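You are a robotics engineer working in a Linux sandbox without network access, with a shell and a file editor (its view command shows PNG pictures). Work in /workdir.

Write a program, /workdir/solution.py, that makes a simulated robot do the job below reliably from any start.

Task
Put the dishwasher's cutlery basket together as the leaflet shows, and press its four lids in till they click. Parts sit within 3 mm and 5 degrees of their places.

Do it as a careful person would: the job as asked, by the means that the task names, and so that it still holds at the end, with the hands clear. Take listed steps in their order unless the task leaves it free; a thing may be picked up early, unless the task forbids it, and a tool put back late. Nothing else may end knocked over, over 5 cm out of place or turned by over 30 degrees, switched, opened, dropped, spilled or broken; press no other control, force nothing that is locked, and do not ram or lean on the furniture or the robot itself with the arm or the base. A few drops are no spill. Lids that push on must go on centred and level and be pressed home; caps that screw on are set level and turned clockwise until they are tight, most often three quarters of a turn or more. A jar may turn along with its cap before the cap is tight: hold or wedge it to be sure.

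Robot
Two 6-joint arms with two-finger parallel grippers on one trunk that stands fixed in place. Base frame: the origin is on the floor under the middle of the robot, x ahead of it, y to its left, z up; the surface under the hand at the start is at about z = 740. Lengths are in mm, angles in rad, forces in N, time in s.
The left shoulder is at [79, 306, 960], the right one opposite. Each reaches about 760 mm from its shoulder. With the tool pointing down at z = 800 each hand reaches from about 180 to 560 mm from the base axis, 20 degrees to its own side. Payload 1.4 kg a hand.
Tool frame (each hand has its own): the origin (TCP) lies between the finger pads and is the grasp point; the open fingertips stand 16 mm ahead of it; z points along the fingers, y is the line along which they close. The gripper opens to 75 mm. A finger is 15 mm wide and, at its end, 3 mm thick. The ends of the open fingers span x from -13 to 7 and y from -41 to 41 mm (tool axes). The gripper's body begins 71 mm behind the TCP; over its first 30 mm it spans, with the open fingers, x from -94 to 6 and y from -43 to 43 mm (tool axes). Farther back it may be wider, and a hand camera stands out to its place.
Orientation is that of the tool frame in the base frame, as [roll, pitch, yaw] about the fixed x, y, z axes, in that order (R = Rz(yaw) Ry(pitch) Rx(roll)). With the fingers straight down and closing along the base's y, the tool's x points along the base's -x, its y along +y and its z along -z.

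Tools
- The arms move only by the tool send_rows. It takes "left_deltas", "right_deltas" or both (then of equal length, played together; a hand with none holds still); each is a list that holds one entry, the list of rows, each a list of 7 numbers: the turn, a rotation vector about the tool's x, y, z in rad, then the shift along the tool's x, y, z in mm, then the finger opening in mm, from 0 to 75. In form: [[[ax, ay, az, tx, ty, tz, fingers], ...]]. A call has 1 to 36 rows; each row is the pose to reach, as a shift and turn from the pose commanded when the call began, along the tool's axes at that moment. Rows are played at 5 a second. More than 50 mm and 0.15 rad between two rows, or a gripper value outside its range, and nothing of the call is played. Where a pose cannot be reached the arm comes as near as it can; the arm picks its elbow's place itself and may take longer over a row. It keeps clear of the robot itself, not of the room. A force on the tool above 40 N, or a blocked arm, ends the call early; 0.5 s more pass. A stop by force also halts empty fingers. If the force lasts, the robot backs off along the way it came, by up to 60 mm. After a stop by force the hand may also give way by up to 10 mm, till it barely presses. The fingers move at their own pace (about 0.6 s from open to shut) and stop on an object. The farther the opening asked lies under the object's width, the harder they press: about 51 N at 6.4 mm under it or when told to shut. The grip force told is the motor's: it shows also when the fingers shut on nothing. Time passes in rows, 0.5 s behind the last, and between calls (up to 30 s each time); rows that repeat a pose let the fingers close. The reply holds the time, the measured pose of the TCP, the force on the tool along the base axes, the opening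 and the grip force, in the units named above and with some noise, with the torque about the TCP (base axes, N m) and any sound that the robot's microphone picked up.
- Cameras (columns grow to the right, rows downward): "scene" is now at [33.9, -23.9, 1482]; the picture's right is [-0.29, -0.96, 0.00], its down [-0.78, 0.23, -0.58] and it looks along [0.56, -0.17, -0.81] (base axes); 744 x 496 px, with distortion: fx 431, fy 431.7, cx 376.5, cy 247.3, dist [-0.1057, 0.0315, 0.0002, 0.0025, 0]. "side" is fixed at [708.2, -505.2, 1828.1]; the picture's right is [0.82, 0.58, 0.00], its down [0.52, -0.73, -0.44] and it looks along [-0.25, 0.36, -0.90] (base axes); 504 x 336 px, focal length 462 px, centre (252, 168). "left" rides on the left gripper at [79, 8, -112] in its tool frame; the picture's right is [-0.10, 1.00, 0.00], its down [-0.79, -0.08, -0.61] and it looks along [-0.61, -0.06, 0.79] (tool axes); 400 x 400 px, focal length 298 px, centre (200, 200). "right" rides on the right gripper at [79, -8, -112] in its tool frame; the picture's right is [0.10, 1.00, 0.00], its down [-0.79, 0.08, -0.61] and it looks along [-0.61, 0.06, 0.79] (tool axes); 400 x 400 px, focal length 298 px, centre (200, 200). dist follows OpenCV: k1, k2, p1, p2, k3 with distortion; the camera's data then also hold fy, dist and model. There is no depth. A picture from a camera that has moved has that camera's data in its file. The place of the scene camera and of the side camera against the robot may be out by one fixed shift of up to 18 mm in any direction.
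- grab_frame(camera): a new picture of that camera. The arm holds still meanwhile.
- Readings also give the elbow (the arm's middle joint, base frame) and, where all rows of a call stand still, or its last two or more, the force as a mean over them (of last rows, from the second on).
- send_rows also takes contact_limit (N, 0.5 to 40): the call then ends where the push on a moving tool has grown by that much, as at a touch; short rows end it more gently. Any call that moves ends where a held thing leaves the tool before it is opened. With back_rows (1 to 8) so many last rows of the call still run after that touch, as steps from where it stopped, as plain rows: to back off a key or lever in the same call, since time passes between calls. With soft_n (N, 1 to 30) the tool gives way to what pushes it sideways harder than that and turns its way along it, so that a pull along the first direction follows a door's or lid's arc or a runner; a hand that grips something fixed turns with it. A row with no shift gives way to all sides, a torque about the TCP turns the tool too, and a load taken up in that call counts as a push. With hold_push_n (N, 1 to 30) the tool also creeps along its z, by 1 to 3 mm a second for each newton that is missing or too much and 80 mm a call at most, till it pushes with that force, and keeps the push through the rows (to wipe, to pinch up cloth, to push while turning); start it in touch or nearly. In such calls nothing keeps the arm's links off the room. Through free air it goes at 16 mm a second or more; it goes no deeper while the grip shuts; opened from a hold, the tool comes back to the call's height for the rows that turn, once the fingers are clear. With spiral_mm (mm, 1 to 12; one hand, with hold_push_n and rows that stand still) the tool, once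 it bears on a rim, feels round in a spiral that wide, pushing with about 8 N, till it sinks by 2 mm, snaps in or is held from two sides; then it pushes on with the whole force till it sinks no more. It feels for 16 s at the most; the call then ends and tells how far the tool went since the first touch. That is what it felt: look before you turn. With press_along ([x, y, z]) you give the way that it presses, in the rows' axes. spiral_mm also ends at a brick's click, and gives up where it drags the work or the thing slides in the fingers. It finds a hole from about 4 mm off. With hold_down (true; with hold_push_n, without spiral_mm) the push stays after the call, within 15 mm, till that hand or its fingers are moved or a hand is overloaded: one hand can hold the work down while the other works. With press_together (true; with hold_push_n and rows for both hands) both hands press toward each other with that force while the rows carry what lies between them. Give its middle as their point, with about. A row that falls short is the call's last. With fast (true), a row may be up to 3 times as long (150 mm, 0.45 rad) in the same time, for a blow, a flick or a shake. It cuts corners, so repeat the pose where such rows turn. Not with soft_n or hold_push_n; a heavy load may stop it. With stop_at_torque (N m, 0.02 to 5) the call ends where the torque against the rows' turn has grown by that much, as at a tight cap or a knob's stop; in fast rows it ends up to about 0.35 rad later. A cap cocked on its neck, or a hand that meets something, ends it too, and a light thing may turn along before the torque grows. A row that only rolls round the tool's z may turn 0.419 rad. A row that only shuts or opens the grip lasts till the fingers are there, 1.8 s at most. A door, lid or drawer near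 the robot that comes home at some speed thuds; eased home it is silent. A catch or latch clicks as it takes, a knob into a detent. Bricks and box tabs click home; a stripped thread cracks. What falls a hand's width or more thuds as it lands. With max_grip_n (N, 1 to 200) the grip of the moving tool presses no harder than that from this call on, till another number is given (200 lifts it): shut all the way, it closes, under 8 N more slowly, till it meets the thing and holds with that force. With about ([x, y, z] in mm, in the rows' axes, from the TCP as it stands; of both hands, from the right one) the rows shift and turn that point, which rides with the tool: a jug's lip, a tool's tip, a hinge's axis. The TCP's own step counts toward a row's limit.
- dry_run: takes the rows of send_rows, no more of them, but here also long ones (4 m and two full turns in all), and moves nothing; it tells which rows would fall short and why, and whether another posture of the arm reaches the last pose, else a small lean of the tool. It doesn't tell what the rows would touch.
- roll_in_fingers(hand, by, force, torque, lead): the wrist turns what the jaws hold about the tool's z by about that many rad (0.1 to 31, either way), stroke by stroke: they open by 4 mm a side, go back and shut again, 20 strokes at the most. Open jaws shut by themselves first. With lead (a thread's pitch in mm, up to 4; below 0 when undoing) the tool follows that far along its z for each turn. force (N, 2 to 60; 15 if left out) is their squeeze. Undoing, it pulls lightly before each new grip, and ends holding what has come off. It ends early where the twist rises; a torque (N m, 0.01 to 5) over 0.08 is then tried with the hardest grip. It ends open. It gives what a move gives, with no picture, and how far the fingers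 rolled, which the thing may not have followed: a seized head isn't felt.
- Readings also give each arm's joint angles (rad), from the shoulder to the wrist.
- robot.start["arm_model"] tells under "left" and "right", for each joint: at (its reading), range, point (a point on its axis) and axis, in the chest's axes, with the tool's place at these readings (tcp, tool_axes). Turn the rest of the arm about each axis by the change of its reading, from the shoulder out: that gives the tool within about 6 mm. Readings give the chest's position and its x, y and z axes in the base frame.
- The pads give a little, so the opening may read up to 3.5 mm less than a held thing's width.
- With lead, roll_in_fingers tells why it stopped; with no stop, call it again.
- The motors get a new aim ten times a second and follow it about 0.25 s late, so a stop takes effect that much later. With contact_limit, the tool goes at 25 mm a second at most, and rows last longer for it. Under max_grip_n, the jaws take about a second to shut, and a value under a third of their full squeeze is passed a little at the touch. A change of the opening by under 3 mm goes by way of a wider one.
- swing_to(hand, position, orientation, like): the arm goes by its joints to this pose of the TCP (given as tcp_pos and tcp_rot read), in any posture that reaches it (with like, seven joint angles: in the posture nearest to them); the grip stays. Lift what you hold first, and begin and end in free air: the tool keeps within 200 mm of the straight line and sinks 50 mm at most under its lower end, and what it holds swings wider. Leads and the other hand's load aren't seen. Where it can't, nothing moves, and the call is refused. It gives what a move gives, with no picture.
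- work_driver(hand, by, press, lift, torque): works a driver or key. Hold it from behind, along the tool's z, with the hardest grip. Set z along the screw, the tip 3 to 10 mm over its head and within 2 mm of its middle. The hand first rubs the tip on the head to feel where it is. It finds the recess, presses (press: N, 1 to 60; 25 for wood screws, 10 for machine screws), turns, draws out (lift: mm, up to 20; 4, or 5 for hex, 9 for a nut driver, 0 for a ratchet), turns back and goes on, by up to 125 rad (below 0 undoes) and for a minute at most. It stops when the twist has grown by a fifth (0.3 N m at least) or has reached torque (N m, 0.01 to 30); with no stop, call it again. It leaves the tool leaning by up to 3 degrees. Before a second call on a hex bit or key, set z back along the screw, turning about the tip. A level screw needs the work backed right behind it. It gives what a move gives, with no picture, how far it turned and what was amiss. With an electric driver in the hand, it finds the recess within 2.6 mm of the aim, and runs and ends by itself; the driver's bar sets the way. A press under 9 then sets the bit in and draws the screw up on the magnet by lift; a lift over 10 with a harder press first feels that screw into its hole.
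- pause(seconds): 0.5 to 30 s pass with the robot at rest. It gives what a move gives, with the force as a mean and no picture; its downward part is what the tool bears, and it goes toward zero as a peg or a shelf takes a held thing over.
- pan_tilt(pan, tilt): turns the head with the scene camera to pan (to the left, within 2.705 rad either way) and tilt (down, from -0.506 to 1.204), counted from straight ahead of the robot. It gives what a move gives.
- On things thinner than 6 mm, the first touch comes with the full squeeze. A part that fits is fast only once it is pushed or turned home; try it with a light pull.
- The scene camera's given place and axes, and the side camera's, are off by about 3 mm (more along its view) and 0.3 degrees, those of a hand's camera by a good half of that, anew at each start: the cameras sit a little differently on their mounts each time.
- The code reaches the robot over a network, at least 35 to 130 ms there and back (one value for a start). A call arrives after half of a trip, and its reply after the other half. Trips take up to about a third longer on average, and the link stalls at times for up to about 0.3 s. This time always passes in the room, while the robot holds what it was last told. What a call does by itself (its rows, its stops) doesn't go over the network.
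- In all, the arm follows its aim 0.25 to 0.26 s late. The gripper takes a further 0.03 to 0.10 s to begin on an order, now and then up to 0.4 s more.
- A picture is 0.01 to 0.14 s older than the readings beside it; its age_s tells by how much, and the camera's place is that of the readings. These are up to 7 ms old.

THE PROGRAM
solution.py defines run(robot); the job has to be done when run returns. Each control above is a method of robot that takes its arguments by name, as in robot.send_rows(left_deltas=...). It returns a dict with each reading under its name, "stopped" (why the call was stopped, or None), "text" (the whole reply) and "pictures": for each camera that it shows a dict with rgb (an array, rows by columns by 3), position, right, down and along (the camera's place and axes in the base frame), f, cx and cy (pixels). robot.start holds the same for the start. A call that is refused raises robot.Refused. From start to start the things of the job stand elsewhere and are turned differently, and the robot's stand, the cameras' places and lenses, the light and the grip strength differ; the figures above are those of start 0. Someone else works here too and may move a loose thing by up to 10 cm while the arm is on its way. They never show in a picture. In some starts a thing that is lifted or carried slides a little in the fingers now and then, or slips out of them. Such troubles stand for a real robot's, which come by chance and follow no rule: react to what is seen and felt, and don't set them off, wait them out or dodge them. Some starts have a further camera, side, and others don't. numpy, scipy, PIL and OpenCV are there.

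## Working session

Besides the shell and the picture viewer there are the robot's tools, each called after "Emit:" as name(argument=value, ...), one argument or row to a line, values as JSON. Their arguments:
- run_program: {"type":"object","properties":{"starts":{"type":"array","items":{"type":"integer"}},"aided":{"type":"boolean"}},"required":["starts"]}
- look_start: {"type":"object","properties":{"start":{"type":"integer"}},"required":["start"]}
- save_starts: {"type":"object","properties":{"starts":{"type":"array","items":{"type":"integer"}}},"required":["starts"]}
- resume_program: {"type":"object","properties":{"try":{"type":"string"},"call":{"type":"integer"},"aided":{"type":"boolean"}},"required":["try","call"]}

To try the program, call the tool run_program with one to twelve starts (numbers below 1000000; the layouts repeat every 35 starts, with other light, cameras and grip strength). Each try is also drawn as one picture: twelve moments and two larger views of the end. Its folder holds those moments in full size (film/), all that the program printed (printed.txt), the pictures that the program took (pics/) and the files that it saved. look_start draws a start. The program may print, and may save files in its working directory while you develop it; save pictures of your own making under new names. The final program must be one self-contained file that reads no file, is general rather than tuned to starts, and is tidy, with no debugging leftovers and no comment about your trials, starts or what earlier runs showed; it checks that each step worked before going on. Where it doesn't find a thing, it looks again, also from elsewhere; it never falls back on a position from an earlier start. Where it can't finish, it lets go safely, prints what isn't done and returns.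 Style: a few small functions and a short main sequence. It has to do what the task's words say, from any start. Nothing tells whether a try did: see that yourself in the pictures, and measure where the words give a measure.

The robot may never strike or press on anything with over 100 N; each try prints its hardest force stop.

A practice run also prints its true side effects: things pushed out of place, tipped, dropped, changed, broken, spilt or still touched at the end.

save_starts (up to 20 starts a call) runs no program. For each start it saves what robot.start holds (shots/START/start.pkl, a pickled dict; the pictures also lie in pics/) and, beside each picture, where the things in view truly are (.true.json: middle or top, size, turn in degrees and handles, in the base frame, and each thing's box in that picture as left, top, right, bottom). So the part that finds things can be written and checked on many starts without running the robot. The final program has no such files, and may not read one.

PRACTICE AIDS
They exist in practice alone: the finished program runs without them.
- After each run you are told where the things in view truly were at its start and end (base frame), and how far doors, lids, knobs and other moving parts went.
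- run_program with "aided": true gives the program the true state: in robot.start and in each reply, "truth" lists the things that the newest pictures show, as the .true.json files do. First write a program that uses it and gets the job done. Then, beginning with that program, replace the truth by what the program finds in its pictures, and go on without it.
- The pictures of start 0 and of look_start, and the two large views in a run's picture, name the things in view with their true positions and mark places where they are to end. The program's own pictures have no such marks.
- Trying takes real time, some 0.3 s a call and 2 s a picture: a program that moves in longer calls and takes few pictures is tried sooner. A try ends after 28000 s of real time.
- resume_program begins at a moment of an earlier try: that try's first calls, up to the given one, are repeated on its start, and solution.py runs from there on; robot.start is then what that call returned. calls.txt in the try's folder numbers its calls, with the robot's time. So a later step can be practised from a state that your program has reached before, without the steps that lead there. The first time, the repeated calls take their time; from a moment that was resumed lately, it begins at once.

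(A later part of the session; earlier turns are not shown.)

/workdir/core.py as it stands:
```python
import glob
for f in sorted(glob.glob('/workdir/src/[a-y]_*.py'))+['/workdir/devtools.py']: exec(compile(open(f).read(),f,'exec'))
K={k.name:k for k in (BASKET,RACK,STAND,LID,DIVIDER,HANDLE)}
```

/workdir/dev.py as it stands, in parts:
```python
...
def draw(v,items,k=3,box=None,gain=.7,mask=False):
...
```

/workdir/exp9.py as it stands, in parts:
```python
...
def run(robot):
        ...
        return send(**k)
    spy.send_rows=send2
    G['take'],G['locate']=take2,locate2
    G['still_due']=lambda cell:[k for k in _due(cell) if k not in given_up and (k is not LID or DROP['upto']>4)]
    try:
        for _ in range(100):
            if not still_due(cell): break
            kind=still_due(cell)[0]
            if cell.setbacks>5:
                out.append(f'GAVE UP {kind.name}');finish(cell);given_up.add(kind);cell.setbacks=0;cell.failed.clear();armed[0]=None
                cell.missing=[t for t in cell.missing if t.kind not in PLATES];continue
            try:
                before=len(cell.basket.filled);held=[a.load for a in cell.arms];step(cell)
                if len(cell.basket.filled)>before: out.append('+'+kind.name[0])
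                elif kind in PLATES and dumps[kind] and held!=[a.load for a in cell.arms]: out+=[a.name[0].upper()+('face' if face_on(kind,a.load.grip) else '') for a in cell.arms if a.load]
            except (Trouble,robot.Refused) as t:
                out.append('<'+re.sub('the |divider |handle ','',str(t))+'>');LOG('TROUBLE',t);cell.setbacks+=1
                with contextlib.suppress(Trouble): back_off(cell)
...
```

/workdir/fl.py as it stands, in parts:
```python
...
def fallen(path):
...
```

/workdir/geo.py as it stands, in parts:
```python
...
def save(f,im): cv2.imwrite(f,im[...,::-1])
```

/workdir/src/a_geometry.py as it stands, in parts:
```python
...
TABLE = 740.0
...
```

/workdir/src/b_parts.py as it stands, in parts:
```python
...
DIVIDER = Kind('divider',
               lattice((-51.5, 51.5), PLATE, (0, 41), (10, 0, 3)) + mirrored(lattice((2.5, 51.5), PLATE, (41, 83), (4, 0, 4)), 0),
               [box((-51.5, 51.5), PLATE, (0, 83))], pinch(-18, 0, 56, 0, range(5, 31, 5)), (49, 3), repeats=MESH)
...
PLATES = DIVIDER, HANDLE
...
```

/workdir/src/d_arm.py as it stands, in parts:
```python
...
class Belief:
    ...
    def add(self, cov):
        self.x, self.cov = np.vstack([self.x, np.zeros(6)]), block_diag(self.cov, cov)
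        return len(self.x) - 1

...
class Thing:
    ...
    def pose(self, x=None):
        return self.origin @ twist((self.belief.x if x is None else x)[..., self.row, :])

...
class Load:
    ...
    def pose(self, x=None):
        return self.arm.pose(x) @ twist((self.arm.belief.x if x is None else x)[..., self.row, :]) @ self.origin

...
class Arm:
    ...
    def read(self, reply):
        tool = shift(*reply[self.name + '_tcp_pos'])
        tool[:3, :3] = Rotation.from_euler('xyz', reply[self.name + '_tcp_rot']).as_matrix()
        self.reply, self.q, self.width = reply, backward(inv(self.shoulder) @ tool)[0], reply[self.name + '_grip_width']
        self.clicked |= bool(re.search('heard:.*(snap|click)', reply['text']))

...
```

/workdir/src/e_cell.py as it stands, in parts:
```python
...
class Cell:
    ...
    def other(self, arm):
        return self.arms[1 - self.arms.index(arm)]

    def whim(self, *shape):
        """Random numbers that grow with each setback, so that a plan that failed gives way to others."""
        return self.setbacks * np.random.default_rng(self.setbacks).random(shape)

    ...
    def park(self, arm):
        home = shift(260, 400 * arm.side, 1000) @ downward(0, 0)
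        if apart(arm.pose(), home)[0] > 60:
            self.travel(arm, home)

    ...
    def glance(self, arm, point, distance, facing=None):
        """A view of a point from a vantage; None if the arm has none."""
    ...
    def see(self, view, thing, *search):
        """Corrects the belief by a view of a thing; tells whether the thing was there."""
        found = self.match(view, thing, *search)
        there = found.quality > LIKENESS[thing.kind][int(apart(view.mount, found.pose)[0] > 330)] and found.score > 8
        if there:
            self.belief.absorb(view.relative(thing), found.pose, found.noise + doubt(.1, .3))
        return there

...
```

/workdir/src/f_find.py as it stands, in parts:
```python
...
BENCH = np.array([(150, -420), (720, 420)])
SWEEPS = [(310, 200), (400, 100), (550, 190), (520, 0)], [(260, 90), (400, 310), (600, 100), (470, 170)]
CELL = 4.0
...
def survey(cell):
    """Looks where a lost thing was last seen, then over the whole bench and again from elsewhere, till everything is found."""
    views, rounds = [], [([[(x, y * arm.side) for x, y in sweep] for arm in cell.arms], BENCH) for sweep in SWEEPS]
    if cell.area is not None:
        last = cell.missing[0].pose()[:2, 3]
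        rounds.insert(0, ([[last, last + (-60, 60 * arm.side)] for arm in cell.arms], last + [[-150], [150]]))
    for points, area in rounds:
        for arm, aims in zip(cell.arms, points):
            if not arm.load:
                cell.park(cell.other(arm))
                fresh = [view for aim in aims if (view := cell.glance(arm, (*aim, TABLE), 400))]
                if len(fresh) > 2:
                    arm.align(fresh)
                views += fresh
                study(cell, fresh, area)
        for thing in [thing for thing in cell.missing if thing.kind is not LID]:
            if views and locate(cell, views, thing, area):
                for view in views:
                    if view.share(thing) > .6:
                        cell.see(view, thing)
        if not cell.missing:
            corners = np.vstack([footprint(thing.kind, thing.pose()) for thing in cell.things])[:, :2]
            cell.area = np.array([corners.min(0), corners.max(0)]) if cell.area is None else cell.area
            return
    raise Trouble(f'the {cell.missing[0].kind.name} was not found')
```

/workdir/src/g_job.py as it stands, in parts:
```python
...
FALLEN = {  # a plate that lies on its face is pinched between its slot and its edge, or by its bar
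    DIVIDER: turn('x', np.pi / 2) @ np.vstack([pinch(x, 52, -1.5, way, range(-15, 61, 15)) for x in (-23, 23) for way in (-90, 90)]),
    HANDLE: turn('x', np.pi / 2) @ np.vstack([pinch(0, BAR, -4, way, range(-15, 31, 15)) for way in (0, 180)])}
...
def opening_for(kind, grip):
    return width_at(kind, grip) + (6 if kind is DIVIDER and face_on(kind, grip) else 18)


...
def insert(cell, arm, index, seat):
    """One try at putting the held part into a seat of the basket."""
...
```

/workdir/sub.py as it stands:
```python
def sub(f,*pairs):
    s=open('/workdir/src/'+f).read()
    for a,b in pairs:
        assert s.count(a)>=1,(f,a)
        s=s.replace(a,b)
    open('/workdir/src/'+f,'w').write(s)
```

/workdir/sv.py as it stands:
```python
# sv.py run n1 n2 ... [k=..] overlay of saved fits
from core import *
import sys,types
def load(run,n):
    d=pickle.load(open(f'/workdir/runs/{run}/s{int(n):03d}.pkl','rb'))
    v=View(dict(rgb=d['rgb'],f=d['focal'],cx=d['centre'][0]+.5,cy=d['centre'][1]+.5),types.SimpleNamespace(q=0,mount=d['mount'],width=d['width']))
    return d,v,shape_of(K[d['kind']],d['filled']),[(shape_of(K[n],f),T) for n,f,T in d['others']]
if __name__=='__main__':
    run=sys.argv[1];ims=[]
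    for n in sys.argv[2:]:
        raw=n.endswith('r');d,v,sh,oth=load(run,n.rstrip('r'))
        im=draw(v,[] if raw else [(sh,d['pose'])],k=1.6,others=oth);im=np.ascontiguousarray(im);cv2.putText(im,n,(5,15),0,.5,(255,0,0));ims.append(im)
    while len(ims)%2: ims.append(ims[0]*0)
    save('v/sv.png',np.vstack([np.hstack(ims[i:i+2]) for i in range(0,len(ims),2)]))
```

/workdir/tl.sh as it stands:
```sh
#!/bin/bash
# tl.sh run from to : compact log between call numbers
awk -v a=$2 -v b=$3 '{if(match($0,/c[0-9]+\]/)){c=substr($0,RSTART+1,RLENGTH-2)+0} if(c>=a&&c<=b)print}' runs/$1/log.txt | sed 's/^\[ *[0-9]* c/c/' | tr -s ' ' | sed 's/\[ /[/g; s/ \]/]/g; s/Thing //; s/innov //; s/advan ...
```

```bash
cd /workdir; grep -H RESULT runs/040_*/log.txt | sed 's/runs.//; s/.log.txt//' | cut -c1-700; grep -H "DROP\|meeting\|found \(div\|han\)" runs/040_*/log.txt | sed 's/runs.//; s/.log.txt//' | tr -s ' ' | cut -c1-170 | head -40
```

```text
040_start0:[ 641 c260] RESULT <slipped out of left hand> [([552.0, 34.0, 794.0], 41)] <is not where it was> <is not where it was> <is not where it was> <is not where it was> <is not where it was> GAVE UP divider <slipped out of right hand> [([561.0, -375.0, 781.0], 80)] Rface L +h
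040_start2:[1261 c408] RESULT +d <slipped out of left hand> [([482.0, 8.0, 745.0], 90)] <was not found> <was not found> <was not found> <was not found> <was not found> GAVE UP divider <slipped out of right hand> [([473.0, -240.0, 783.0], 76)] Rface L +h
040_start3:[ 485 c238] RESULT +d +d <slipped out of left hand> [([535.0, 148.0, 763.0], 90)] <is not where it was> <is not where it was> <is not where it was> <cannot be picked up> <is not where it was> GAVE UP divider IndexError('too many indices for array: array is 1-dimensional, but 2 were indexed')
040_start4:[1087 c378] RESULT +d +d <slipped out of left hand> [([452.0, -10.0, 848.0], 41)] <was not found> <was not found> <cannot be picked up> <was not found> <was not found> GAVE UP divider IndexError('too many indices for array: array is 1-dimensional, but 2 were indexed')
040_start0:[ 137 c64] DROP 0 0.5827257385080231
040_start0:[ 162 c74] found divider [548. 57.1 761.2] [41.2 1.5 6.7] 11 0.45
040_start0:[ 206 c90] found divider [547.3 55.5 760.5] [41.9 1.4 6.4] 11 0.48
040_start0:[ 251 c106] found divider [547. 55.4 762.1] [40.8 1.6 5.5] 11 0.5
040_start0:[ 352 c141] found divider [547.5 62.7 756.4] [41.4 2. 6.6] 16 0.53
040_start0:[ 479 c176] found divider [547.9 64.3 758. ] [42.2 2. 6.8] 15 0.51
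040_start0:[ 512 c192] DROP 0 0.9507565666221893
040_start0:[ 534 c203] found handle [ 535.1 -312.5 767.7] [79.5 3.7 21. ] 25 0.39
040_start0:[ 554 c216] meeting [373.8 -36.2 962.5] [ 2.5 -3.9 -60.4] [ 359.7 -43. 1090.1] [-89.8 -4.8 -30.1] [ 327.8 37.7 1037.1] [177.1 28.9 118.4]
040_start2:[ 175 c80] DROP 0 0.6204591855138162
040_start2:[1088 c335] DROP 0 0.7121474904287309
040_start2:[1120 c346] found handle [ 480.6 -175.8 766.5] [ 74.9 -3.7 -13.8] 38 0.41
040_start2:[1145 c358] meeting [348.1 21.2 947.7] [ -4.8 -3.4 -46.1] [ 348.1 20.9 1076.3] [-95.7 -0.8 -16. ] [ 293. 88. 1022.9] [-174.6 28.3 136.2]
040_start3:[ 260 c131] DROP 0 0.47807021606607114
040_start3:[ 280 c142] found divider [520.8 185.7 767.8] [91.3 1.6 0.8] 11 0.35
040_start3:[ 328 c165] found divider [534.5 184. 761. ] [90.1 -0.2 0.9] 11 0.34
040_start3:[ 374 c190] found divider [542.2 184. 760.5] [90.2 -0.2 1.8] 12 0.37
040_start3:[ 415 c215] found divider [538.6 184.8 759.5] [ 91.5 -14.1 -0.1] 6 0.41
040_start3:[ 459 c226] found divider [549. 182.5 762.3] [89.8 -0.2 1.5] 11 0.34
040_start4:[ 284 c152] DROP 0 0.8763093162432948
040_start4:[ 741 c279] found divider [444.3 -31.9 744.6] [-88.7 -8. -15.5] 6 0.29
```

```bash
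cd /workdir && ./tl.sh 040_start0 74 84 140; echo; ./tl.sh 040_start3 142 158 140; echo;  ./tl.sh 040_start0 203 240 140 | grep -v advance
```

```text
c74] see#87 left divider s 11.5 q 0.45 [-3.89 -6.62 -1.16 3.31 -3.91 6.46]
c74] see#88 right divider s 4.4 q 0.28 [-3.37 -4.5 -2.42 0.74 0.22 3.]
c74] see#89 left divider s 6.7 q 0.26 [-4.83 2.49 2.79 -0.56 -5.91 -6.66]
c74] see#90 right divider s 4.5 q 0.29 [-2.57 1.59 3.11 2. -3.35 -1.42]
c74] see#91 left divider s 11.1 q 0.43 [-3.64 8.98 -2.18 2.21 -5.93 -4.29]
c74] see#92 right divider s 5.1 q 0.31 [-3.17 8.55 -2.69 0.43 -2.89 -5.67]
c74] see#93 left divider s 1.8 q 0.11 [-0.52 -1.08 1.38 -9.19 2.27 2.99]
c74] see#100 right divider s 1.3 q 0.06 [-11.34 -9.59 -8.82 -12.04 -10.06 -5.99]
c74] found divider [548. 57.1 761.2] [41.2 1.5 6.7] 11 0.45
c74] see#101 left divider s 12.2 q 0.48 [-0.05 -0. -0.06 -0.07 -0.02 0.02]
c74] see#102 right divider s 5.0 q 0.31 [0.05 0.25 -0.83 -2.85 4.31 -1.89]
c74] travel right [438.7 32.3 926.8] [-180. 25. -176.1] spare 41.5
c76] see#103 right rack s 21.8 q 0.43 [-0.13 0.05 0.37 -2.03 3.54 -0.65]
c76] see#104 right divider s 12.1 q 0.37 [-0.39 -0.09 -0.64 0.06 2.1 -0.42]
c76] plan right divider None [531.2 10.5 816.9] [138. 13.2 172.9] room 0.42
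c76] travel right [535.5 -18.6 906.] [138. 13.2 172.9] spare 12.7
c78] see#106 right divider s 7.0 q 0.82 [0.64 0.52 -0.69 -0.48 -0.93 -0.62]
c78] TROUBLE the divider is not where it was
c79] travel right [260. -400. 1000.] [180. 0. 180.] spare 13.8
c80] travel left [432.4 106.9 976.7] [180. 10. 153.7] spare 60.5
c82] travel left [369.8 160.1 976.7] [180. 10. 157.1] spare 105.4
c84] see#108 left basket s 26.0 q 0.21 [-0.03 0.13 -0.38 -2.04 2.03 0.28]
c84] see#109 left rack s 17.3 q 0.4 [0.05 -0.05 -0.05 0.28 -0.33 -0.75]
c84] see#110 left basket s 19.7 q 0.2 [0.14 -0.08 0.3 2.88 -1.24 0.12]
c84] see#111 left rack s 9.4 q 0.39 [-0. -0. -0. 0. 0. 0.]
c84] travel left [260. 400. 1000.] [180. 0. 180.] spare 58.2

c142] see#130 left divider s 11.0 q 0.35 [4.16 -6.05 -8.44 5.56 12.53 -2.9]
c142] see#131 right divider s 11.3 q 0.32 [2.16 -6.6 -7.51 6.68 8.48 0.32]
c142] see#132 left divider s 6.2 q 0.18 [7.65 6.36 -3.68 -8.09 -2.42 3.59]
c142] see#133 right divider s 6.5 q 0.19 [7.99 5.37 6.11 0.09 2.02 1.5]
c142] see#134 left divider s 2.1 q 0.14 [1.09 0.76 -0.05 -1.41 1.02 -12.55]
c142] see#136 right divider s 1.3 q 0.06 [-0.15 -0.59 0.35 3.99 -1.99 -6.39]
c142] found divider [520.8 185.7 767.8] [91.3 1.6 0.8] 11 0.35
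c142] see#141 left divider s 11.8 q 0.38 [-0.14 -0.08 0.15 0.33 -0.53 0.27]
c142] see#143 right divider s 11.0 q 0.32 [-1.21 -0.32 0.41 2.53 -4.85 1.93]
c142] travel left [469.7 233. 937.4] [180. 15. 116.2] spare 31.9
c144] see#145 left lid s 31.1 q 0.75 [-0.67 0.99 -0.96 0.13 -0.66 0.95]
c144] see#147 left basket s 14.0 q 0.21 [-0.25 -0.09 -0.13 0.31 -1.13 0.29]
c144] see#148 left rack s 17.1 q 1.12 [-0.26 0.35 -0.04 -0.64 -0.99 -3.73]
c144] see#149 left lid s 0.3 q 0.1 [0. -0.03 -0.11 1.13 -1.52 0.33]
c144] see#150 left divider s 18.8 q 0.45 [0.2 -0.18 0.84 0.22 1.14 -0.45]
c144] plan left divider None [501.4 136. 777.5] [-179.6 14.5 90.4] room 0.46
c144] travel right [260. -400. 1000.] [180. 0. 180.] spare 39.2
c145] travel left [501.6 147.3 876.] [-179.6 14.5 90.4] spare 59.2
c147] see#152 left divider s 85.8 q 0.74 [0.03 0.16 0.05 1.22 -0.22 -0.35]
c149] see#154 left divider s 96.2 q 0.71 [0.21 0.13 0.12 0.32 0.71 -0.56]
c154] grasp divider miss [0. -0.04 -0.09 -0.46 0.34 -3.14] after [-0.16 -0.15 -0.26 -0.96 1.01 -2.99] width 0.0
c154] TROUBLE the divider is not where it was
c155] travel left [401.6 206.4 976.2] [-180. 10. 166.] spare 77.3
c157] travel left [340. 253.1 976.2] [-180. 10. 172.1] spare 62.9

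c203] see#384 right handle s 25.2 q 0.39 [10.25 0.78 -7.83 12.99 7.08 1.75]
c203] see#385 left handle s 18.2 q 0.15 [2.14 -0.61 0.45 -0.03 2.09 14.07]
c203] found handle [535.1 -312.5 767.7] [79.5 3.7 21.] 25 0.39
c203] see#387 right handle s 25.9 q 0.4 [-0. 0. -0. 0. 0. -0.]
c203] travel right [506.6 -339.6 916.4] [180. 5. 173.7] spare 66.6
c205] see#388 right stand s 15.6 q 0.94 [-0.02 -0.15 0.2 2.22 2.54 0.48]
c205] see#389 right handle s 81.0 q 0.63 [-0.89 -0.34 -0.12 -1.55 0.26 1.53]
c205] plan right handle None [572.8 -431.8 802.9] [-167.6 25.7 -153.1] room 0.57
c205] travel right [551.4 -431.8 897.5] [-167.6 25.7 -153.1] spare 46.3
c207] see#391 right handle s 87.0 q 0.61 [0.56 -0.11 -0.41 -1.44 0.37 1.73]
c211] see#393 right handle s 82.3 q 0.63 [0.22 0.12 -0.02 0.59 0.56 -1.41]
c214] grasp handle miss [0.05 -0.09 -0.08 -0.89 0.02 0.01] after [-0.06 -0.11 -0.18 -1.14 0.01 0.02] width 11.9
c216] see#394 right Load handle s 50.7 q 0.46 [-0.24 0.09 0.1 -1.61 -0.06 -1.21]
c216] gauge [-0.04 0.12 0.16 -0.48 0.26 -0.05] width 11.9
c216] meeting [373.8 -36.2 962.5] [2.5 -3.9 -60.4] [359.7 -43. 1090.1] [-89.8 -4.8 -30.1] [327.8 37.7 1037.1] [177.1 28.9 118.4]
c216] travel right [359.7 -43. 1090.1] [-89.8 -4.8 -30.1] spare 50.8
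c217] travel left [366.2 91.5 1083.9] [180. 45. 87.7] spare 46.5
c219] see#395 left lid s 1.1 q 0.22 [0.42 0.11 0.06 -0.05 3.27 -4.49]
c219] see#397 left stand s 10.2 q 0.83 [0.34 0.08 0.07 0.38 2.65 -4.35]
c219] see#398 left Load handle s 23.5 q 0.24 [0.33 -0.58 0.52 -1.92 -3.63 -1.76]
c219] travel left [203.2 60.4 1109.5] [180. 45. 147.7] spare -2.0
c221] see#399 left lid s 4.0 q 0.4 [0.19 -0.16 0.21 3.85 2.64 -1.07]
c221] see#400 left stand s 6.2 q 0.67 [0.09 -0.03 0.33 4.37 1.88 -1.31]
c221] see#401 left Load handle s 10.1 q 0.2 [1.12 0.15 0.57 -6.67 -0.73 1.71]
c221] plan left handle None [326.6 37.4 1033.9] [178. 29.1 119.] room 0.53
c221] travel left [323.8 39.5 1133.8] [178. 29.1 119.] spare 0.0
c223] see#402 left Load handle s 8.6 q 0.35 [0.46 0.2 0.28 -3.51 -0.26 -1.21]
c223] see#403 left Load handle s 8.8 q 0.36 [-0. -0. 0. -0. 0. 0.]
c225] see#404 left Load handle s 11.6 q 0.48 [0.09 0.01 -0.17 -0.29 -1.64 0.18]
c229] grasp handle miss [0.15 0.18 0.11 0.17 -0.51 0.11] after [0.18 0.12 0.16 0.02 -0.91 0.07] width 2.0
c231] travel right [260. -400. 1000.] [180. 0. 180.] spare -0.1
c232] travel left [453.3 -2.3 956.1] [-180. 28.1 75.2] spare 0.0
c234] see#405 left basket s 28.4 q 0.2 [-0.37 0.43 0.35 0.04 -1.67 -0.84]
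c234] travel right [302.3 -75.3 967.5] [-180. 45. -179.6] spare 10.6
c236] see#407 right basket s 47.4 q 0.39 [-0.62 0.01 -0.02 1.03 -3.48 1.23]
c236] see#408 right rack s 11.1 q 0.35 [-0.08 0.05 0.01 -0.41 0.3 -0.39]
c236] see#409 right Load handle s 66.5 q 0.58 [0.79 0.36 0.43 1.4 1.52 -2.1]
c236] travel right [260. -400. 1000.] [180. 0. 180.] spare 11.5
c237] gauge [-0.14 0.27 -0.06 -1.08 0.03 2.08] width 2.0
c240] see#410 left basket s 39.7 q 0.25 [-0.15 0.68 0.12 -0.08 -0.32 0.84]
```

```bash
cd /workdir && python3 sv.py 040_start3 154 154r && cp v/sv.png v/b.png && python3 sv.py 040_start0 398 402 && python3 -c "
import cv2,numpy as np
cv2.imwrite('v/a.png',np.vstack([cv2.imread('v/b.png'),cv2.imread('v/sv.png')]))"; grep "grasp div" runs/040_start3/log.txt | tr -s ' '
```

```text
[ 301 c154] grasp divider miss [ 0. -0.04 -0.09 -0.46 0.34 -3.14] after [-0.16 -0.15 -0.26 -0.96 1.01 -2.99] width 0.0
[ 350 c179] grasp divider miss [ 0.29 0.25 -0.11 0.41 -0.44 -3.12] after [ 0.05 0.08 -0.5 -1.39 -2.14 -2.52] width 0.0
[ 395 c204] grasp divider miss [ 0.01 0.18 -0.15 -0.19 -0.25 -3.61] after [-0.04 -0.33 -0.32 -1.47 -0.34 -3.41] width 0.0
```

View /workdir/v/a.png

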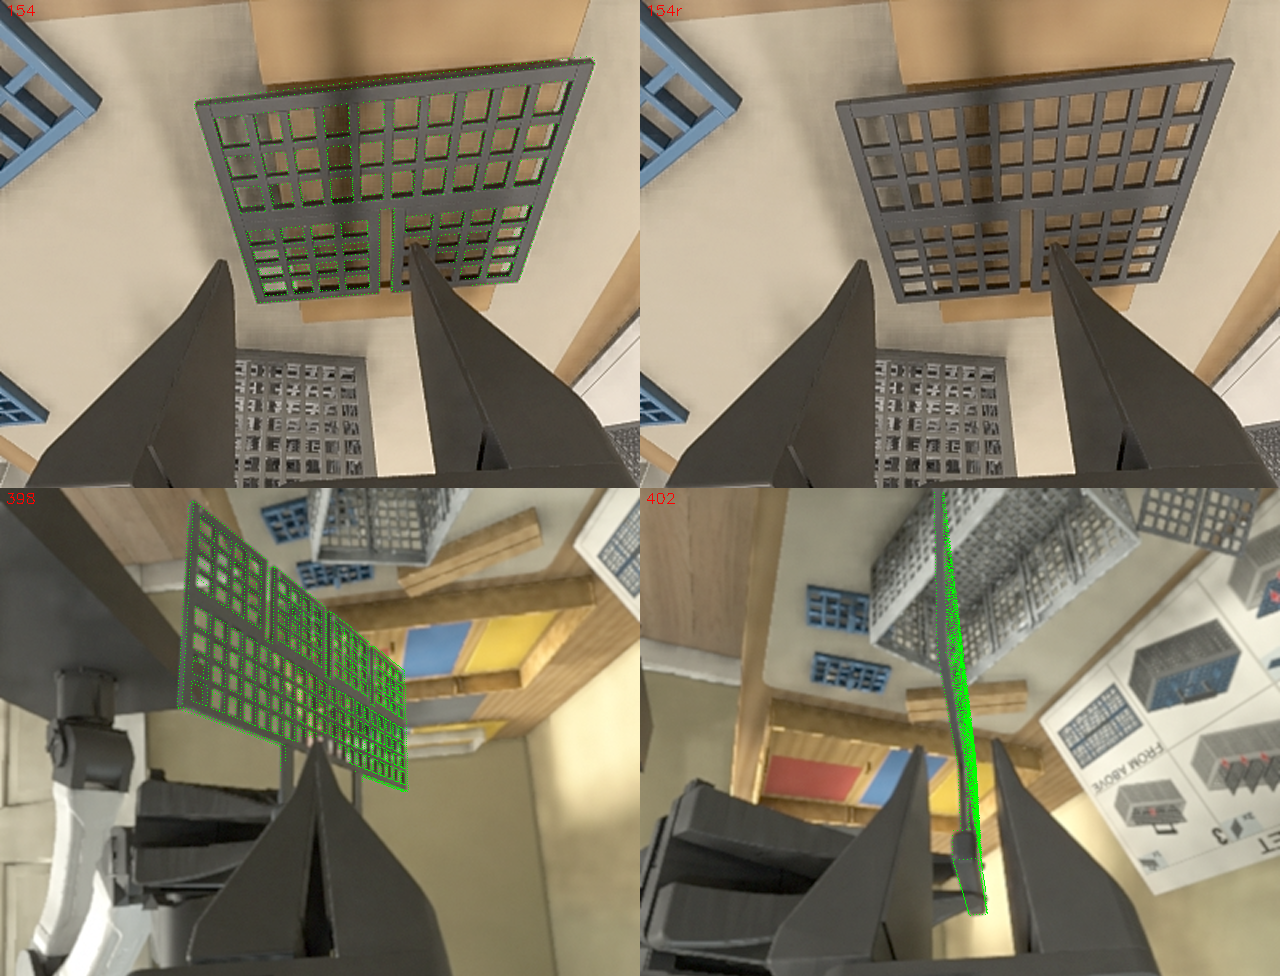

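```bash
cd /workdir && cat > t43.py <<'E'
from fl import *
ims=[]
for p in sys.argv[1:]:
    cell,views,kind,d=fallen(f'runs/{p}.pkl')
    print(p,len(views),d['last'][:3,3].round(),[(t['centre'],t['tilt']) for t in d['truth'] if t['tilt']>3])
    ims.append(np.hstack([draw(v,[],k=1) for v in (views*4)[:4]]))
save('v/a.png',np.vstack(ims))
E
python3 t43.py 040_start2/fallen_divider0 040_start4/fallen_divider0 040_start0/fallen_divider0
```

```text
040_start2/fallen_divider0 4 [478.  21. 933.] [([482.0, 8.0, 745.0], 90)]
040_start4/fallen_divider0 4 [452.  -8. 893.] [([452.0, -10.0, 848.0], 41)]
040_start0/fallen_divider0 4 [547.  55. 838.] [([552.0, 34.0, 794.0], 41)]
```

View /workdir/v/a.png

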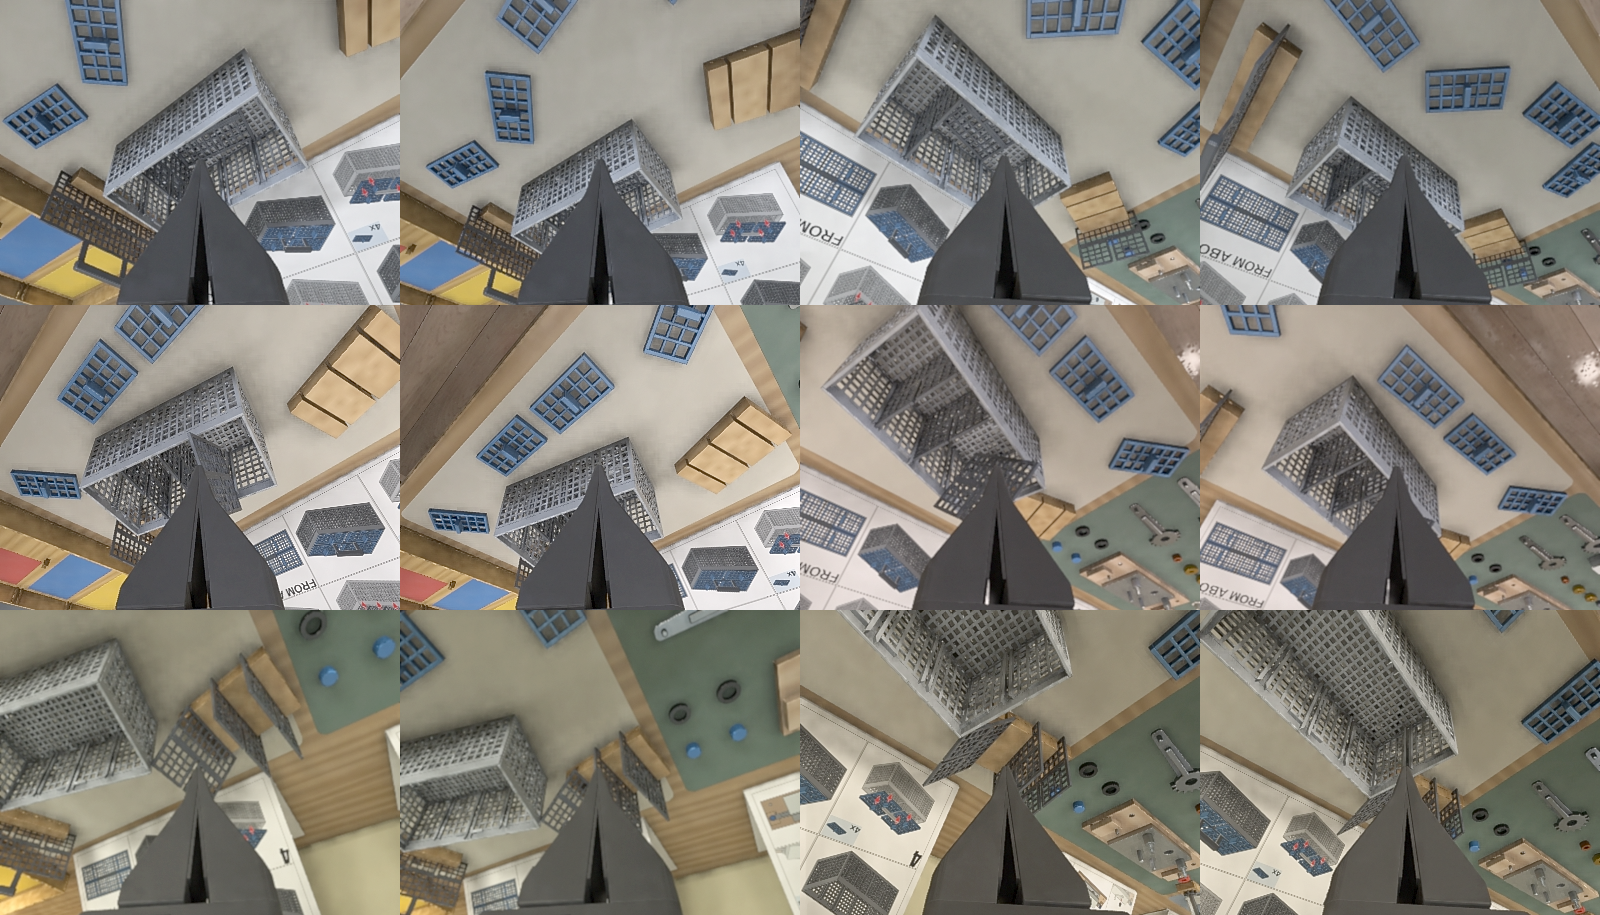

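```bash
cd /workdir && python3 - <<'E'
from sub import sub
sub('f_find.py',
('''    views, rounds = [], [([[(x, y * arm.side) for x, y in sweep] for arm in cell.arms], BENCH) for sweep in SWEEPS]
    if cell.area is not None:
        last = cell.missing[0].pose()[:2, 3]
        rounds.insert(0, ([[last, last + (-60, 60 * arm.side)] for arm in cell.arms], last + [[-150], [150]]))
    for points, area in rounds:
        for arm, aims in zip(cell.arms, points):
            if not arm.load:
                cell.park(cell.other(arm))
                fresh = [view for aim in aims if (view := cell.glance(arm, (*aim, TABLE), 400))]
                if len(fresh) > 2:
''','''    views, last = [], cell.missing[0].pose()[:2, 3]
    rounds = [(last, NEARBY + 12 * cell.whim(3, 2), last + [[-150], [150]])] if cell.area is not None else []
    for middle, aims, area in rounds + [(0, sweep, BENCH) for sweep in SWEEPS]:
        for arm in cell.arms:
            if not arm.load:
                cell.park(cell.other(arm))
                fresh = [view for aim in aims * (1, arm.side) + middle if (view := cell.glance(arm, (*aim, TABLE), 400))]
                if len(fresh) > 2 and area is BENCH:
'''),
("SWEEPS = [(310, 200), (400, 100), (550, 190), (520, 0)], [(260, 90), (400, 310), (600, 100), (470, 170)]",
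 "SWEEPS = np.array([[(310, 200), (400, 100), (550, 190), (520, 0)], [(260, 90), (400, 310), (600, 100), (470, 170)]])\nNEARBY = np.array([(0, -20), (-70, 40), (50, -90)])"))
sub('e_cell.py',("and found.score > 8\n","and found.score > (4 if thing.kind in PLATES else 8)\n"))
sub('g_job.py',("for x in (-23, 23)","for x in (-27.3, 27.3)"),("(6 if kind is DIVIDER","(3.5 if kind is DIVIDER"))
s=open('exp9.py').read()
s=s.replace("if cell.setbacks>5:","if cell.setbacks>3:").replace("given_up.add(kind);","given_up.add(kind);G['drag_plan']=lambda cell:None;")
open('exp9.py','w').write(s)
E
./build.sh devtools.py exp9.py; cat > res.sh <<'E'
#!/bin/bash
grep -H RESULT runs/$1_*/log.txt | sed 's/runs.//; s/.log.txt//; s/_start/:/; s/RESULT //; s/slipped out of \(.\)[a-z]* hand/slip \1/g; s/is not where it was/lost/g; s/\.0//g' | cut -c1-${2:-600}
E
chmod +x res.sh
```

```text
(no output)
```

Emit:
run_program(
  starts=[0,3,5,6,7,9],
  aided=true,
)

```text
start 0: the program ran to its end; ended at 690 s after 345 calls; force stops 0; side effects: none; picture: runs/041_start0/film.png
truly, at the start (base frame, mm): dishwasher cutlery basket middle [560.0, -107.0, 787.0], turned -95.0 degrees; basket divider middle [535.0, 136.0, 787.0], turned 9.0 degrees; basket divider middle [542.0, 97.0, 787.0], turned 9.0 degrees; basket divider middle [548.0, 57.0, 787.0], turned 9.0 degrees; basket handle middle [528.0, -315.0, 813.0], turned 27.0 degrees; slotted basket lid middle [314.0, 127.0, 751.0], turned -176.0 degrees; slotted basket lid middle [417.0, -120.0, 751.0], turned -117.0 degrees; slotted basket lid middle [350.0, -226.0, 751.0], turned 9.0 degrees; slotted basket lid middle [372.0, -321.0, 751.0], turned 4.0 degrees; gear cover middle [328.0, 451.0, 752.0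], turned -90.0 degrees; toothed window arm middle [324.0, 280.0, 746.0], turned -88.0 degrees; bronze foot bearing middle [425.0, 406.0, 746.0], turned -90.0 degrees; thumb nut middle [425.0, 466.0, 747.0], turned -90.0 degrees; toothed window arm middle [408.0, 280.0, 746.0], turned -93.0 degrees; handle stand middle [528.0, -315.0, 751.0], turned 27.0 degrees; spacer ring middle [500.0, 261.0, 744.0], turned -90.0 degrees
truly, at the end (base frame, mm): dishwasher cutlery basket middle [423.0, -108.0, 787.0], turned -116.0 degrees; basket divider middle [402.0, -152.0, 785.0], turned 154.0 degrees; basket divider middle [444.0, -63.0, 785.0], turned -26.0 degrees; basket divider middle [423.0, -108.0, 785.0], turned -26.0 degrees; basket handle middle [423.0, -107.0, 811.0], turned 64.0 degrees; slotted basket lid middle [314.0, 127.0, 751.0], turned -176.0 degrees; slotted basket lid middle [296.0, -90.0, 751.0], turned -89.0 degrees; slotted basket lid middle [325.0, 34.0, 751.0], turned -179.0 degrees; slotted basket lid middle [372.0, -321.0, 751.0], turned 4.0 degrees; gear cover middle [328.0, 451.0, 752.0], turned -90.0 degrees; toothed window arm middle [324.0, 280.0, 746.0], turned -88.0 degrees; bronze foot bearing middle [425.0, 406.0, 746.0], turned -90.0 degrees; thumb nut middle [425.0, 466.0, 747.0], turned -90.0 degrees; toothed window arm middle [408.0, 280.0, 746.0], turned -93.0 degrees; gear top plate middle [328.0, 651.0, 748.0], turned -92.0 degrees; handle stand middle [528.0, -315.0, 751.0], turned 27.0 degrees

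start 3: the program ran to its end; ended at 540 s after 274 calls; force stops 0; side effects: none; picture: runs/041_start3/film.png
truly, at the start (base frame, mm): dishwasher cutlery basket middle [560.0, -35.0, 787.0], turned -89.0 degrees; basket divider middle [541.0, 187.0, 787.0], turned 0.0 degrees; basket divider middle [541.0, 147.0, 787.0], turned 0.0 degrees; basket divider middle [542.0, 107.0, 787.0], turned 0.0 degrees; basket handle middle [545.0, -310.0, 813.0], turned -6.0 degrees; slotted basket lid middle [397.0, 180.0, 751.0], turned 28.0 degrees; slotted basket lid middle [300.0, 26.0, 751.0], turned -88.0 degrees; slotted basket lid middle [423.0, -98.0, 751.0], turned -92.0 degrees; slotted basket lid middle [323.0, -163.0, 751.0], turned -75.0 degrees; gear cover middle [328.0, 501.0, 752.0], turned -90.0 degrees; toothed window arm middle [324.0, 330.0, 746.0], turned -88.0 degrees; bronze foot bearing middle [425.0, 456.0, 746.0], turned -90.0 degrees; toothed window arm middle [408.0, 330.0, 746.0], turned -93.0 degrees; thumb nut middle [425.0, 516.0, 747.0], turned -90.0 degrees; spacer ring middle [500.0, 311.0, 744.0], turned -90.0 degrees; gear top plate middle [328.0, 701.0, 748.0], turned -92.0 degrees
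truly, at the end (base frame, mm): dishwasher cutlery basket middle [452.0, -62.0, 787.0], turned -103.0 degrees; basket divider middle [464.0, -14.0, 785.0], turned -13.0 degrees; basket divider middle [452.0, -62.0, 785.0], turned -13.0 degrees; basket divider middle [441.0, -110.0, 785.0], turned -13.0 degrees; basket handle middle [452.0, -61.0, 811.0], turned 77.0 degrees; slotted basket lid middle [397.0, 180.0, 751.0], turned 28.0 degrees; slotted basket lid middle [300.0, 26.0, 751.0], turned -88.0 degrees; slotted basket lid middle [398.0, -261.0, 751.0], turned -120.0 degrees; slotted basket lid middle [323.0, -163.0, 751.0], turned -75.0 degrees; gear cover middle [328.0, 501.0, 752.0], turned -90.0 degrees; toothed window arm middle [324.0, 330.0, 746.0], turned -88.0 degrees; toothed window arm middle [408.0, 330.0, 746.0], turned -93.0 degrees; thumb nut middle [425.0, 516.0, 747.0], turned -90.0 degrees; bamboo linen tray middle [500.0, -505.0, 762.0], turned -90.0 degrees; spacer ring middle [500.0, 311.0, 744.0], turned -90.0 degrees; handle stand middle [545.0, -311.0, 751.0], turned -7.0 degrees

start 5: the program ran to its end; ended at 881 s after 310 calls; force stops 0; side effects: none; picture: runs/041_start5/film.png
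truly, at the start (base frame, mm): dishwasher cutlery basket middle [565.0, -23.0, 787.0], turned -3.0 degrees; basket divider middle [487.0, 294.0, 787.0], turned -1.0 degrees; basket divider middle [486.0, 254.0, 787.0], turned -1.0 degrees; basket divider middle [485.0, 214.0, 787.0], turned -1.0 degrees; basket handle middle [563.0, -160.0, 813.0], turned -7.0 degrees; slotted basket lid middle [603.0, 128.0, 751.0], turned 31.0 degrees; slotted basket lid middle [444.0, 128.0, 751.0], turned -149.0 degrees; slotted basket lid middle [376.0, 14.0, 751.0], turned -176.0 degrees; slotted basket lid middle [374.0, -134.0, 751.0], turned -104.0 degrees; toothed window arm middle [374.0, 430.0, 746.0], turned -88.0 degrees; gear cover middle [378.0, 601.0, 752.0], turned -90.0 degrees; handle stand middle [563.0, -160.0, 751.0], turned -7.0 degrees; toothed window arm middle [458.0, 430.0, 746.0], turned -93.0 degrees; bronze foot bearing middle [475.0, 556.0, 746.0], turned -90.0 degrees; thumb nut middle [475.0, 616.0, 747.0], turned -90.0 degrees; spacer ring middle [550.0, 411.0, 744.0], turned -90.0 degrees
truly, at the end (base frame, mm): dishwasher cutlery basket middle [444.0, 0.0, 787.0], turned 0.0 degrees; basket divider middle [487.0, 295.0, 787.0], turned -1.0 degrees; basket divider middle [486.0, 255.0, 787.0], turned -1.0 degrees; basket divider middle [471.0, 2.0, 745.0], turned 5.0 degrees; basket handle middle [443.0, 0.0, 814.0], turned 180.0 degrees; slotted basket lid middle [603.0, 128.0, 751.0], turned 31.0 degrees; slotted basket lid middle [444.0, 128.0, 751.0], turned -149.0 degrees; slotted basket lid middle [362.0, 213.0, 751.0], turned 92.0 degrees; slotted basket lid middle [374.0, -134.0, 751.0], turned -104.0 degrees; toothed window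 arm middle [374.0, 430.0, 746.0], turned -88.0 degrees; toothed window arm middle [458.0, 430.0, 746.0], turned -93.0 degrees; gear cover middle [378.0, 601.0, 752.0], turned -90.0 degrees; bronze foot bearing middle [475.0, 556.0, 746.0], turned -90.0 degrees; divider stand middle [486.0, 255.0, 751.0], turned -1.0 degrees; bamboo linen tray middle [550.0, -405.0, 762.0], turned -90.0 degrees; spacer ring middle [550.0, 411.0, 744.0], turned -90.0 degrees

start 6: the program ran to its end; ended at 877 s after 340 calls; force stops 0; side effects: none; picture: runs/041_start6/film.png
truly, at the start (base frame, mm): dishwasher cutlery basket middle [513.0, -12.0, 787.0], turned 93.0 degrees; basket divider middle [523.0, 243.0, 787.0], turned -1.0 degrees; basket divider middle [522.0, 203.0, 787.0], turned -1.0 degrees; basket divider middle [521.0, 163.0, 787.0], turned -1.0 degrees; basket handle middle [429.0, -224.0, 813.0], turned -29.0 degrees; slotted basket lid middle [385.0, 106.0, 751.0], turned -61.0 degrees; slotted basket lid middle [384.0, -52.0, 751.0], turned 73.0 degrees; slotted basket lid middle [279.0, -95.0, 751.0], turned 160.0 degrees; slotted basket lid middle [274.0, -233.0, 751.0], turned 141.0 degrees; toothed window arm middle [274.0, 380.0, 746.0], turned -88.0 degrees; toothed window arm middle [358.0, 380.0, 746.0], turned -93.0 degrees; gear cover middle [278.0, 551.0, 752.0], turned -90.0 degrees; bronze foot bearing middle [375.0, 506.0, 746.0], turned -90.0 degrees; thumb nut middle [375.0, 566.0, 747.0], turned -90.0 degrees; spacer ring middle [450.0, 361.0, 744.0], turned -90.0 degrees; handle stand middle [429.0, -224.0, 751.0], turned -29.0 degrees
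truly, at the end (base frame, mm): dishwasher cutlery basket middle [495.0, -2.0, 787.0], turned 89.0 degrees; basket divider middle [495.0, -2.0, 785.0], turned -1.0 degrees; basket divider middle [494.0, -50.0, 785.0], turned -1.0 degrees; basket divider middle [496.0, 47.0, 785.0], turned -1.0 degrees; basket handle middle [483.0, -6.0, 884.0], turned 84.0 degrees; slotted basket lid middle [362.0, 127.0, 751.0], turned 59.0 degrees; slotted basket lid middle [384.0, -52.0, 751.0], turned 73.0 degrees; slotted basket lid middle [279.0, -95.0, 751.0], turned 160.0 degrees; slotted basket lid middle [274.0, -233.0, 751.0], turned 141.0 degrees; toothed window arm middle [274.0, 380.0, 746.0], turned -88.0 degrees; toothed window arm middle [358.0, 380.0, 746.0], turned -93.0 degrees; gear cover middle [278.0, 551.0, 752.0], turned -90.0 degrees; bronze foot bearing middle [375.0, 506.0, 746.0], turned -90.0 degrees; spacer ring middle [450.0, 361.0, 744.0], turned -90.0 degrees; thumb nut middle [375.0, 566.0, 747.0], turned -90.0 degrees; bamboo linen tray middle [450.0, -455.0, 762.0], turned -90.0 degrees

start 7: the program ran to its end; ended at 615 s after 298 calls; force stops 0; side effects: none; picture: runs/041_start7/film.png
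truly, at the start (base frame, mm): dishwasher cutlery basket middle [507.0, -75.0, 787.0], turned -115.0 degrees; basket divider middle [445.0, 198.0, 787.0], turned 0.0 degrees; basket divider middle [445.0, 158.0, 787.0], turned 0.0 degrees; basket divider middle [445.0, 118.0, 787.0], turned 0.0 degrees; basket handle middle [510.0, -274.0, 813.0], turned -7.0 degrees; slotted basket lid middle [304.0, 161.0, 751.0], turned -10.0 degrees; slotted basket lid middle [342.0, -124.0, 751.0], turned 179.0 degrees; slotted basket lid middle [306.0, 26.0, 751.0], turned 165.0 degrees; slotted basket lid middle [355.0, -288.0, 751.0], turned 83.0 degrees; divider stand middle [445.0, 158.0, 751.0], turned 0.0 degrees; handle stand middle [510.0, -274.0, 751.0], turned -7.0 degrees; spacer ring middle [450.0, 253.0, 744.0], turned -90.0 degrees; bamboo linen tray middle [450.0, -505.0, 762.0], turned -90.0 degrees; toothed window arm middle [274.0, 330.0, 746.0], turned -88.0 degrees; toothed window arm middle [358.0, 330.0, 746.0], turned -93.0 degrees; track shoe middle [510.0, 253.0, 746.0], turned -90.0 degrees
truly, at the end (base frame, mm): dishwasher cutlery basket middle [459.0, -46.0, 787.0], turned -91.0 degrees; basket divider middle [460.0, 3.0, 785.0], turned -1.0 degrees; basket divider middle [459.0, -46.0, 785.0], turned -1.0 degrees; basket divider middle [458.0, -95.0, 785.0], turned -1.0 degrees; basket handle middle [459.0, -45.0, 811.0], turned 89.0 degrees; slotted basket lid middle [304.0, 161.0, 751.0], turned -10.0 degrees; slotted basket lid middle [342.0, -124.0, 751.0], turned 179.0 degrees; slotted basket lid middle [306.0, 26.0, 751.0], turned 165.0 degrees; slotted basket lid middle [355.0, -288.0, 751.0], turned 83.0 degrees; toothed window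 arm middle [274.0, 330.0, 746.0], turned -88.0 degrees; gear cover middle [278.0, 501.0, 752.0], turned -90.0 degrees; toothed window arm middle [358.0, 330.0, 746.0], turned -93.0 degrees; bronze foot bearing middle [375.0, 456.0, 746.0], turned -90.0 degrees; thumb nut middle [375.0, 516.0, 747.0], turned -90.0 degrees; spacer ring middle [450.0, 311.0, 744.0], turned -90.0 degrees; bamboo linen tray middle [450.0, -505.0, 762.0], turned -90.0 degrees

start 9: the program ran to its end; ended at 1350 s after 423 calls; force stops 0; side effects: none; picture: runs/041_start9/film.png
truly, at the start (base frame, mm): dishwasher cutlery basket middle [543.0, -71.0, 787.0], turned -87.0 degrees; basket divider middle [467.0, 163.0, 787.0], turned -26.0 degrees; basket divider middle [450.0, 127.0, 787.0], turned -26.0 degrees; basket divider middle [432.0, 90.0, 787.0], turned -26.0 degrees; basket handle middle [496.0, -285.0, 813.0], turned 11.0 degrees; slotted basket lid middle [305.0, 134.0, 751.0], turned -35.0 degrees; slotted basket lid middle [407.0, -15.0, 751.0], turned 56.0 degrees; slotted basket lid middle [414.0, -180.0, 751.0], turned -100.0 degrees; slotted basket lid middle [321.0, -218.0, 751.0], turned 96.0 degrees; gear cover middle [328.0, 501.0, 752.0], turned -90.0 degrees; toothed window arm middle [323.0, 330.0, 746.0], turned -88.0 degrees; bronze foot bearing middle [425.0, 456.0, 746.0], turned -90.0 degrees; toothed window arm middle [407.0, 330.0, 746.0], turned -93.0 degrees; thumb nut middle [425.0, 516.0, 747.0], turned -90.0 degrees; handle stand middle [496.0, -285.0, 751.0], turned 11.0 degrees; spacer ring middle [500.0, 311.0, 744.0], turned -90.0 degrees
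truly, at the end (base frame, mm): dishwasher cutlery basket middle [457.0, -109.0, 787.0], turned -134.0 degrees; basket divider middle [467.0, 163.0, 787.0], turned -26.0 degrees; basket divider middle [450.0, 127.0, 787.0], turned -26.0 degrees; basket divider middle [400.0, -149.0, 836.0], turned -5.0 degrees; basket handle middle [449.0, -212.0, 803.0], turned 41.0 degrees; slotted basket lid middle [305.0, 134.0, 751.0], turned -35.0 degrees; slotted basket lid middle [341.0, 18.0, 751.0], turned -28.0 degrees; slotted basket lid middle [291.0, -82.0, 751.0], turned -88.0 degrees; slotted basket lid middle [321.0, -218.0, 751.0], turned 96.0 degrees; gear cover middle [328.0, 501.0, 752.0], turned -90.0 degrees; toothed window arm middle [323.0, 330.0, 746.0], turned -88.0 degrees; toothed window arm middle [407.0, 330.0, 746.0], turned -93.0 degrees; bronze foot bearing middle [425.0, 456.0, 746.0], turned -90.0 degrees; thumb nut middle [425.0, 516.0, 747.0], turned -90.0 degrees; handle stand middle [496.0, -285.0, 751.0], turned 11.0 degrees; bamboo linen tray middle [500.0, -505.0, 762.0], turned -90.0 degrees
```

```bash
cd /workdir; ./res.sh 041
```

```text
041:0:[ 681 c345] <basket lost> <slip l> [([502, 210, 751], 92)] Lface R +d L +d L +d <slip r> [([507, -388, 783], 78)] Rface L R +h
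041:3:[ 553 c274] +d +d <slip l> [([534, 163, 763], 90)] Lface R +d <slip r> [] R +h
041:5:[1019 c310] <slip l> [([475, 0, 745], 90)] <was not found> <was not found> <cannot be picked up> GAVE UP divider <slip r> [([506, -220, 779], 77)] Rface L +h
041:6:[1043 c340] <slip l> [] L +d L +d L +d <slip r> [([488, -18, 884], 6)] <cannot be picked up> <was not found> <was not found> GAVE UP handle
041:7:[ 661 c298] +d +d <slip l> [([453, 136, 763], 90)] <lost> Lface R +d <slip r> [([524, -239, 760], 78)] Rface L +h
041:9:[1553 c423] <slip l> [([403, -152, 836], 90)] <was not found> <was not found> <lost> GAVE UP divider <slip r> [([449, -212, 803], 21)] <was not found> <was not found> <was not found> GAVE UP handle
```

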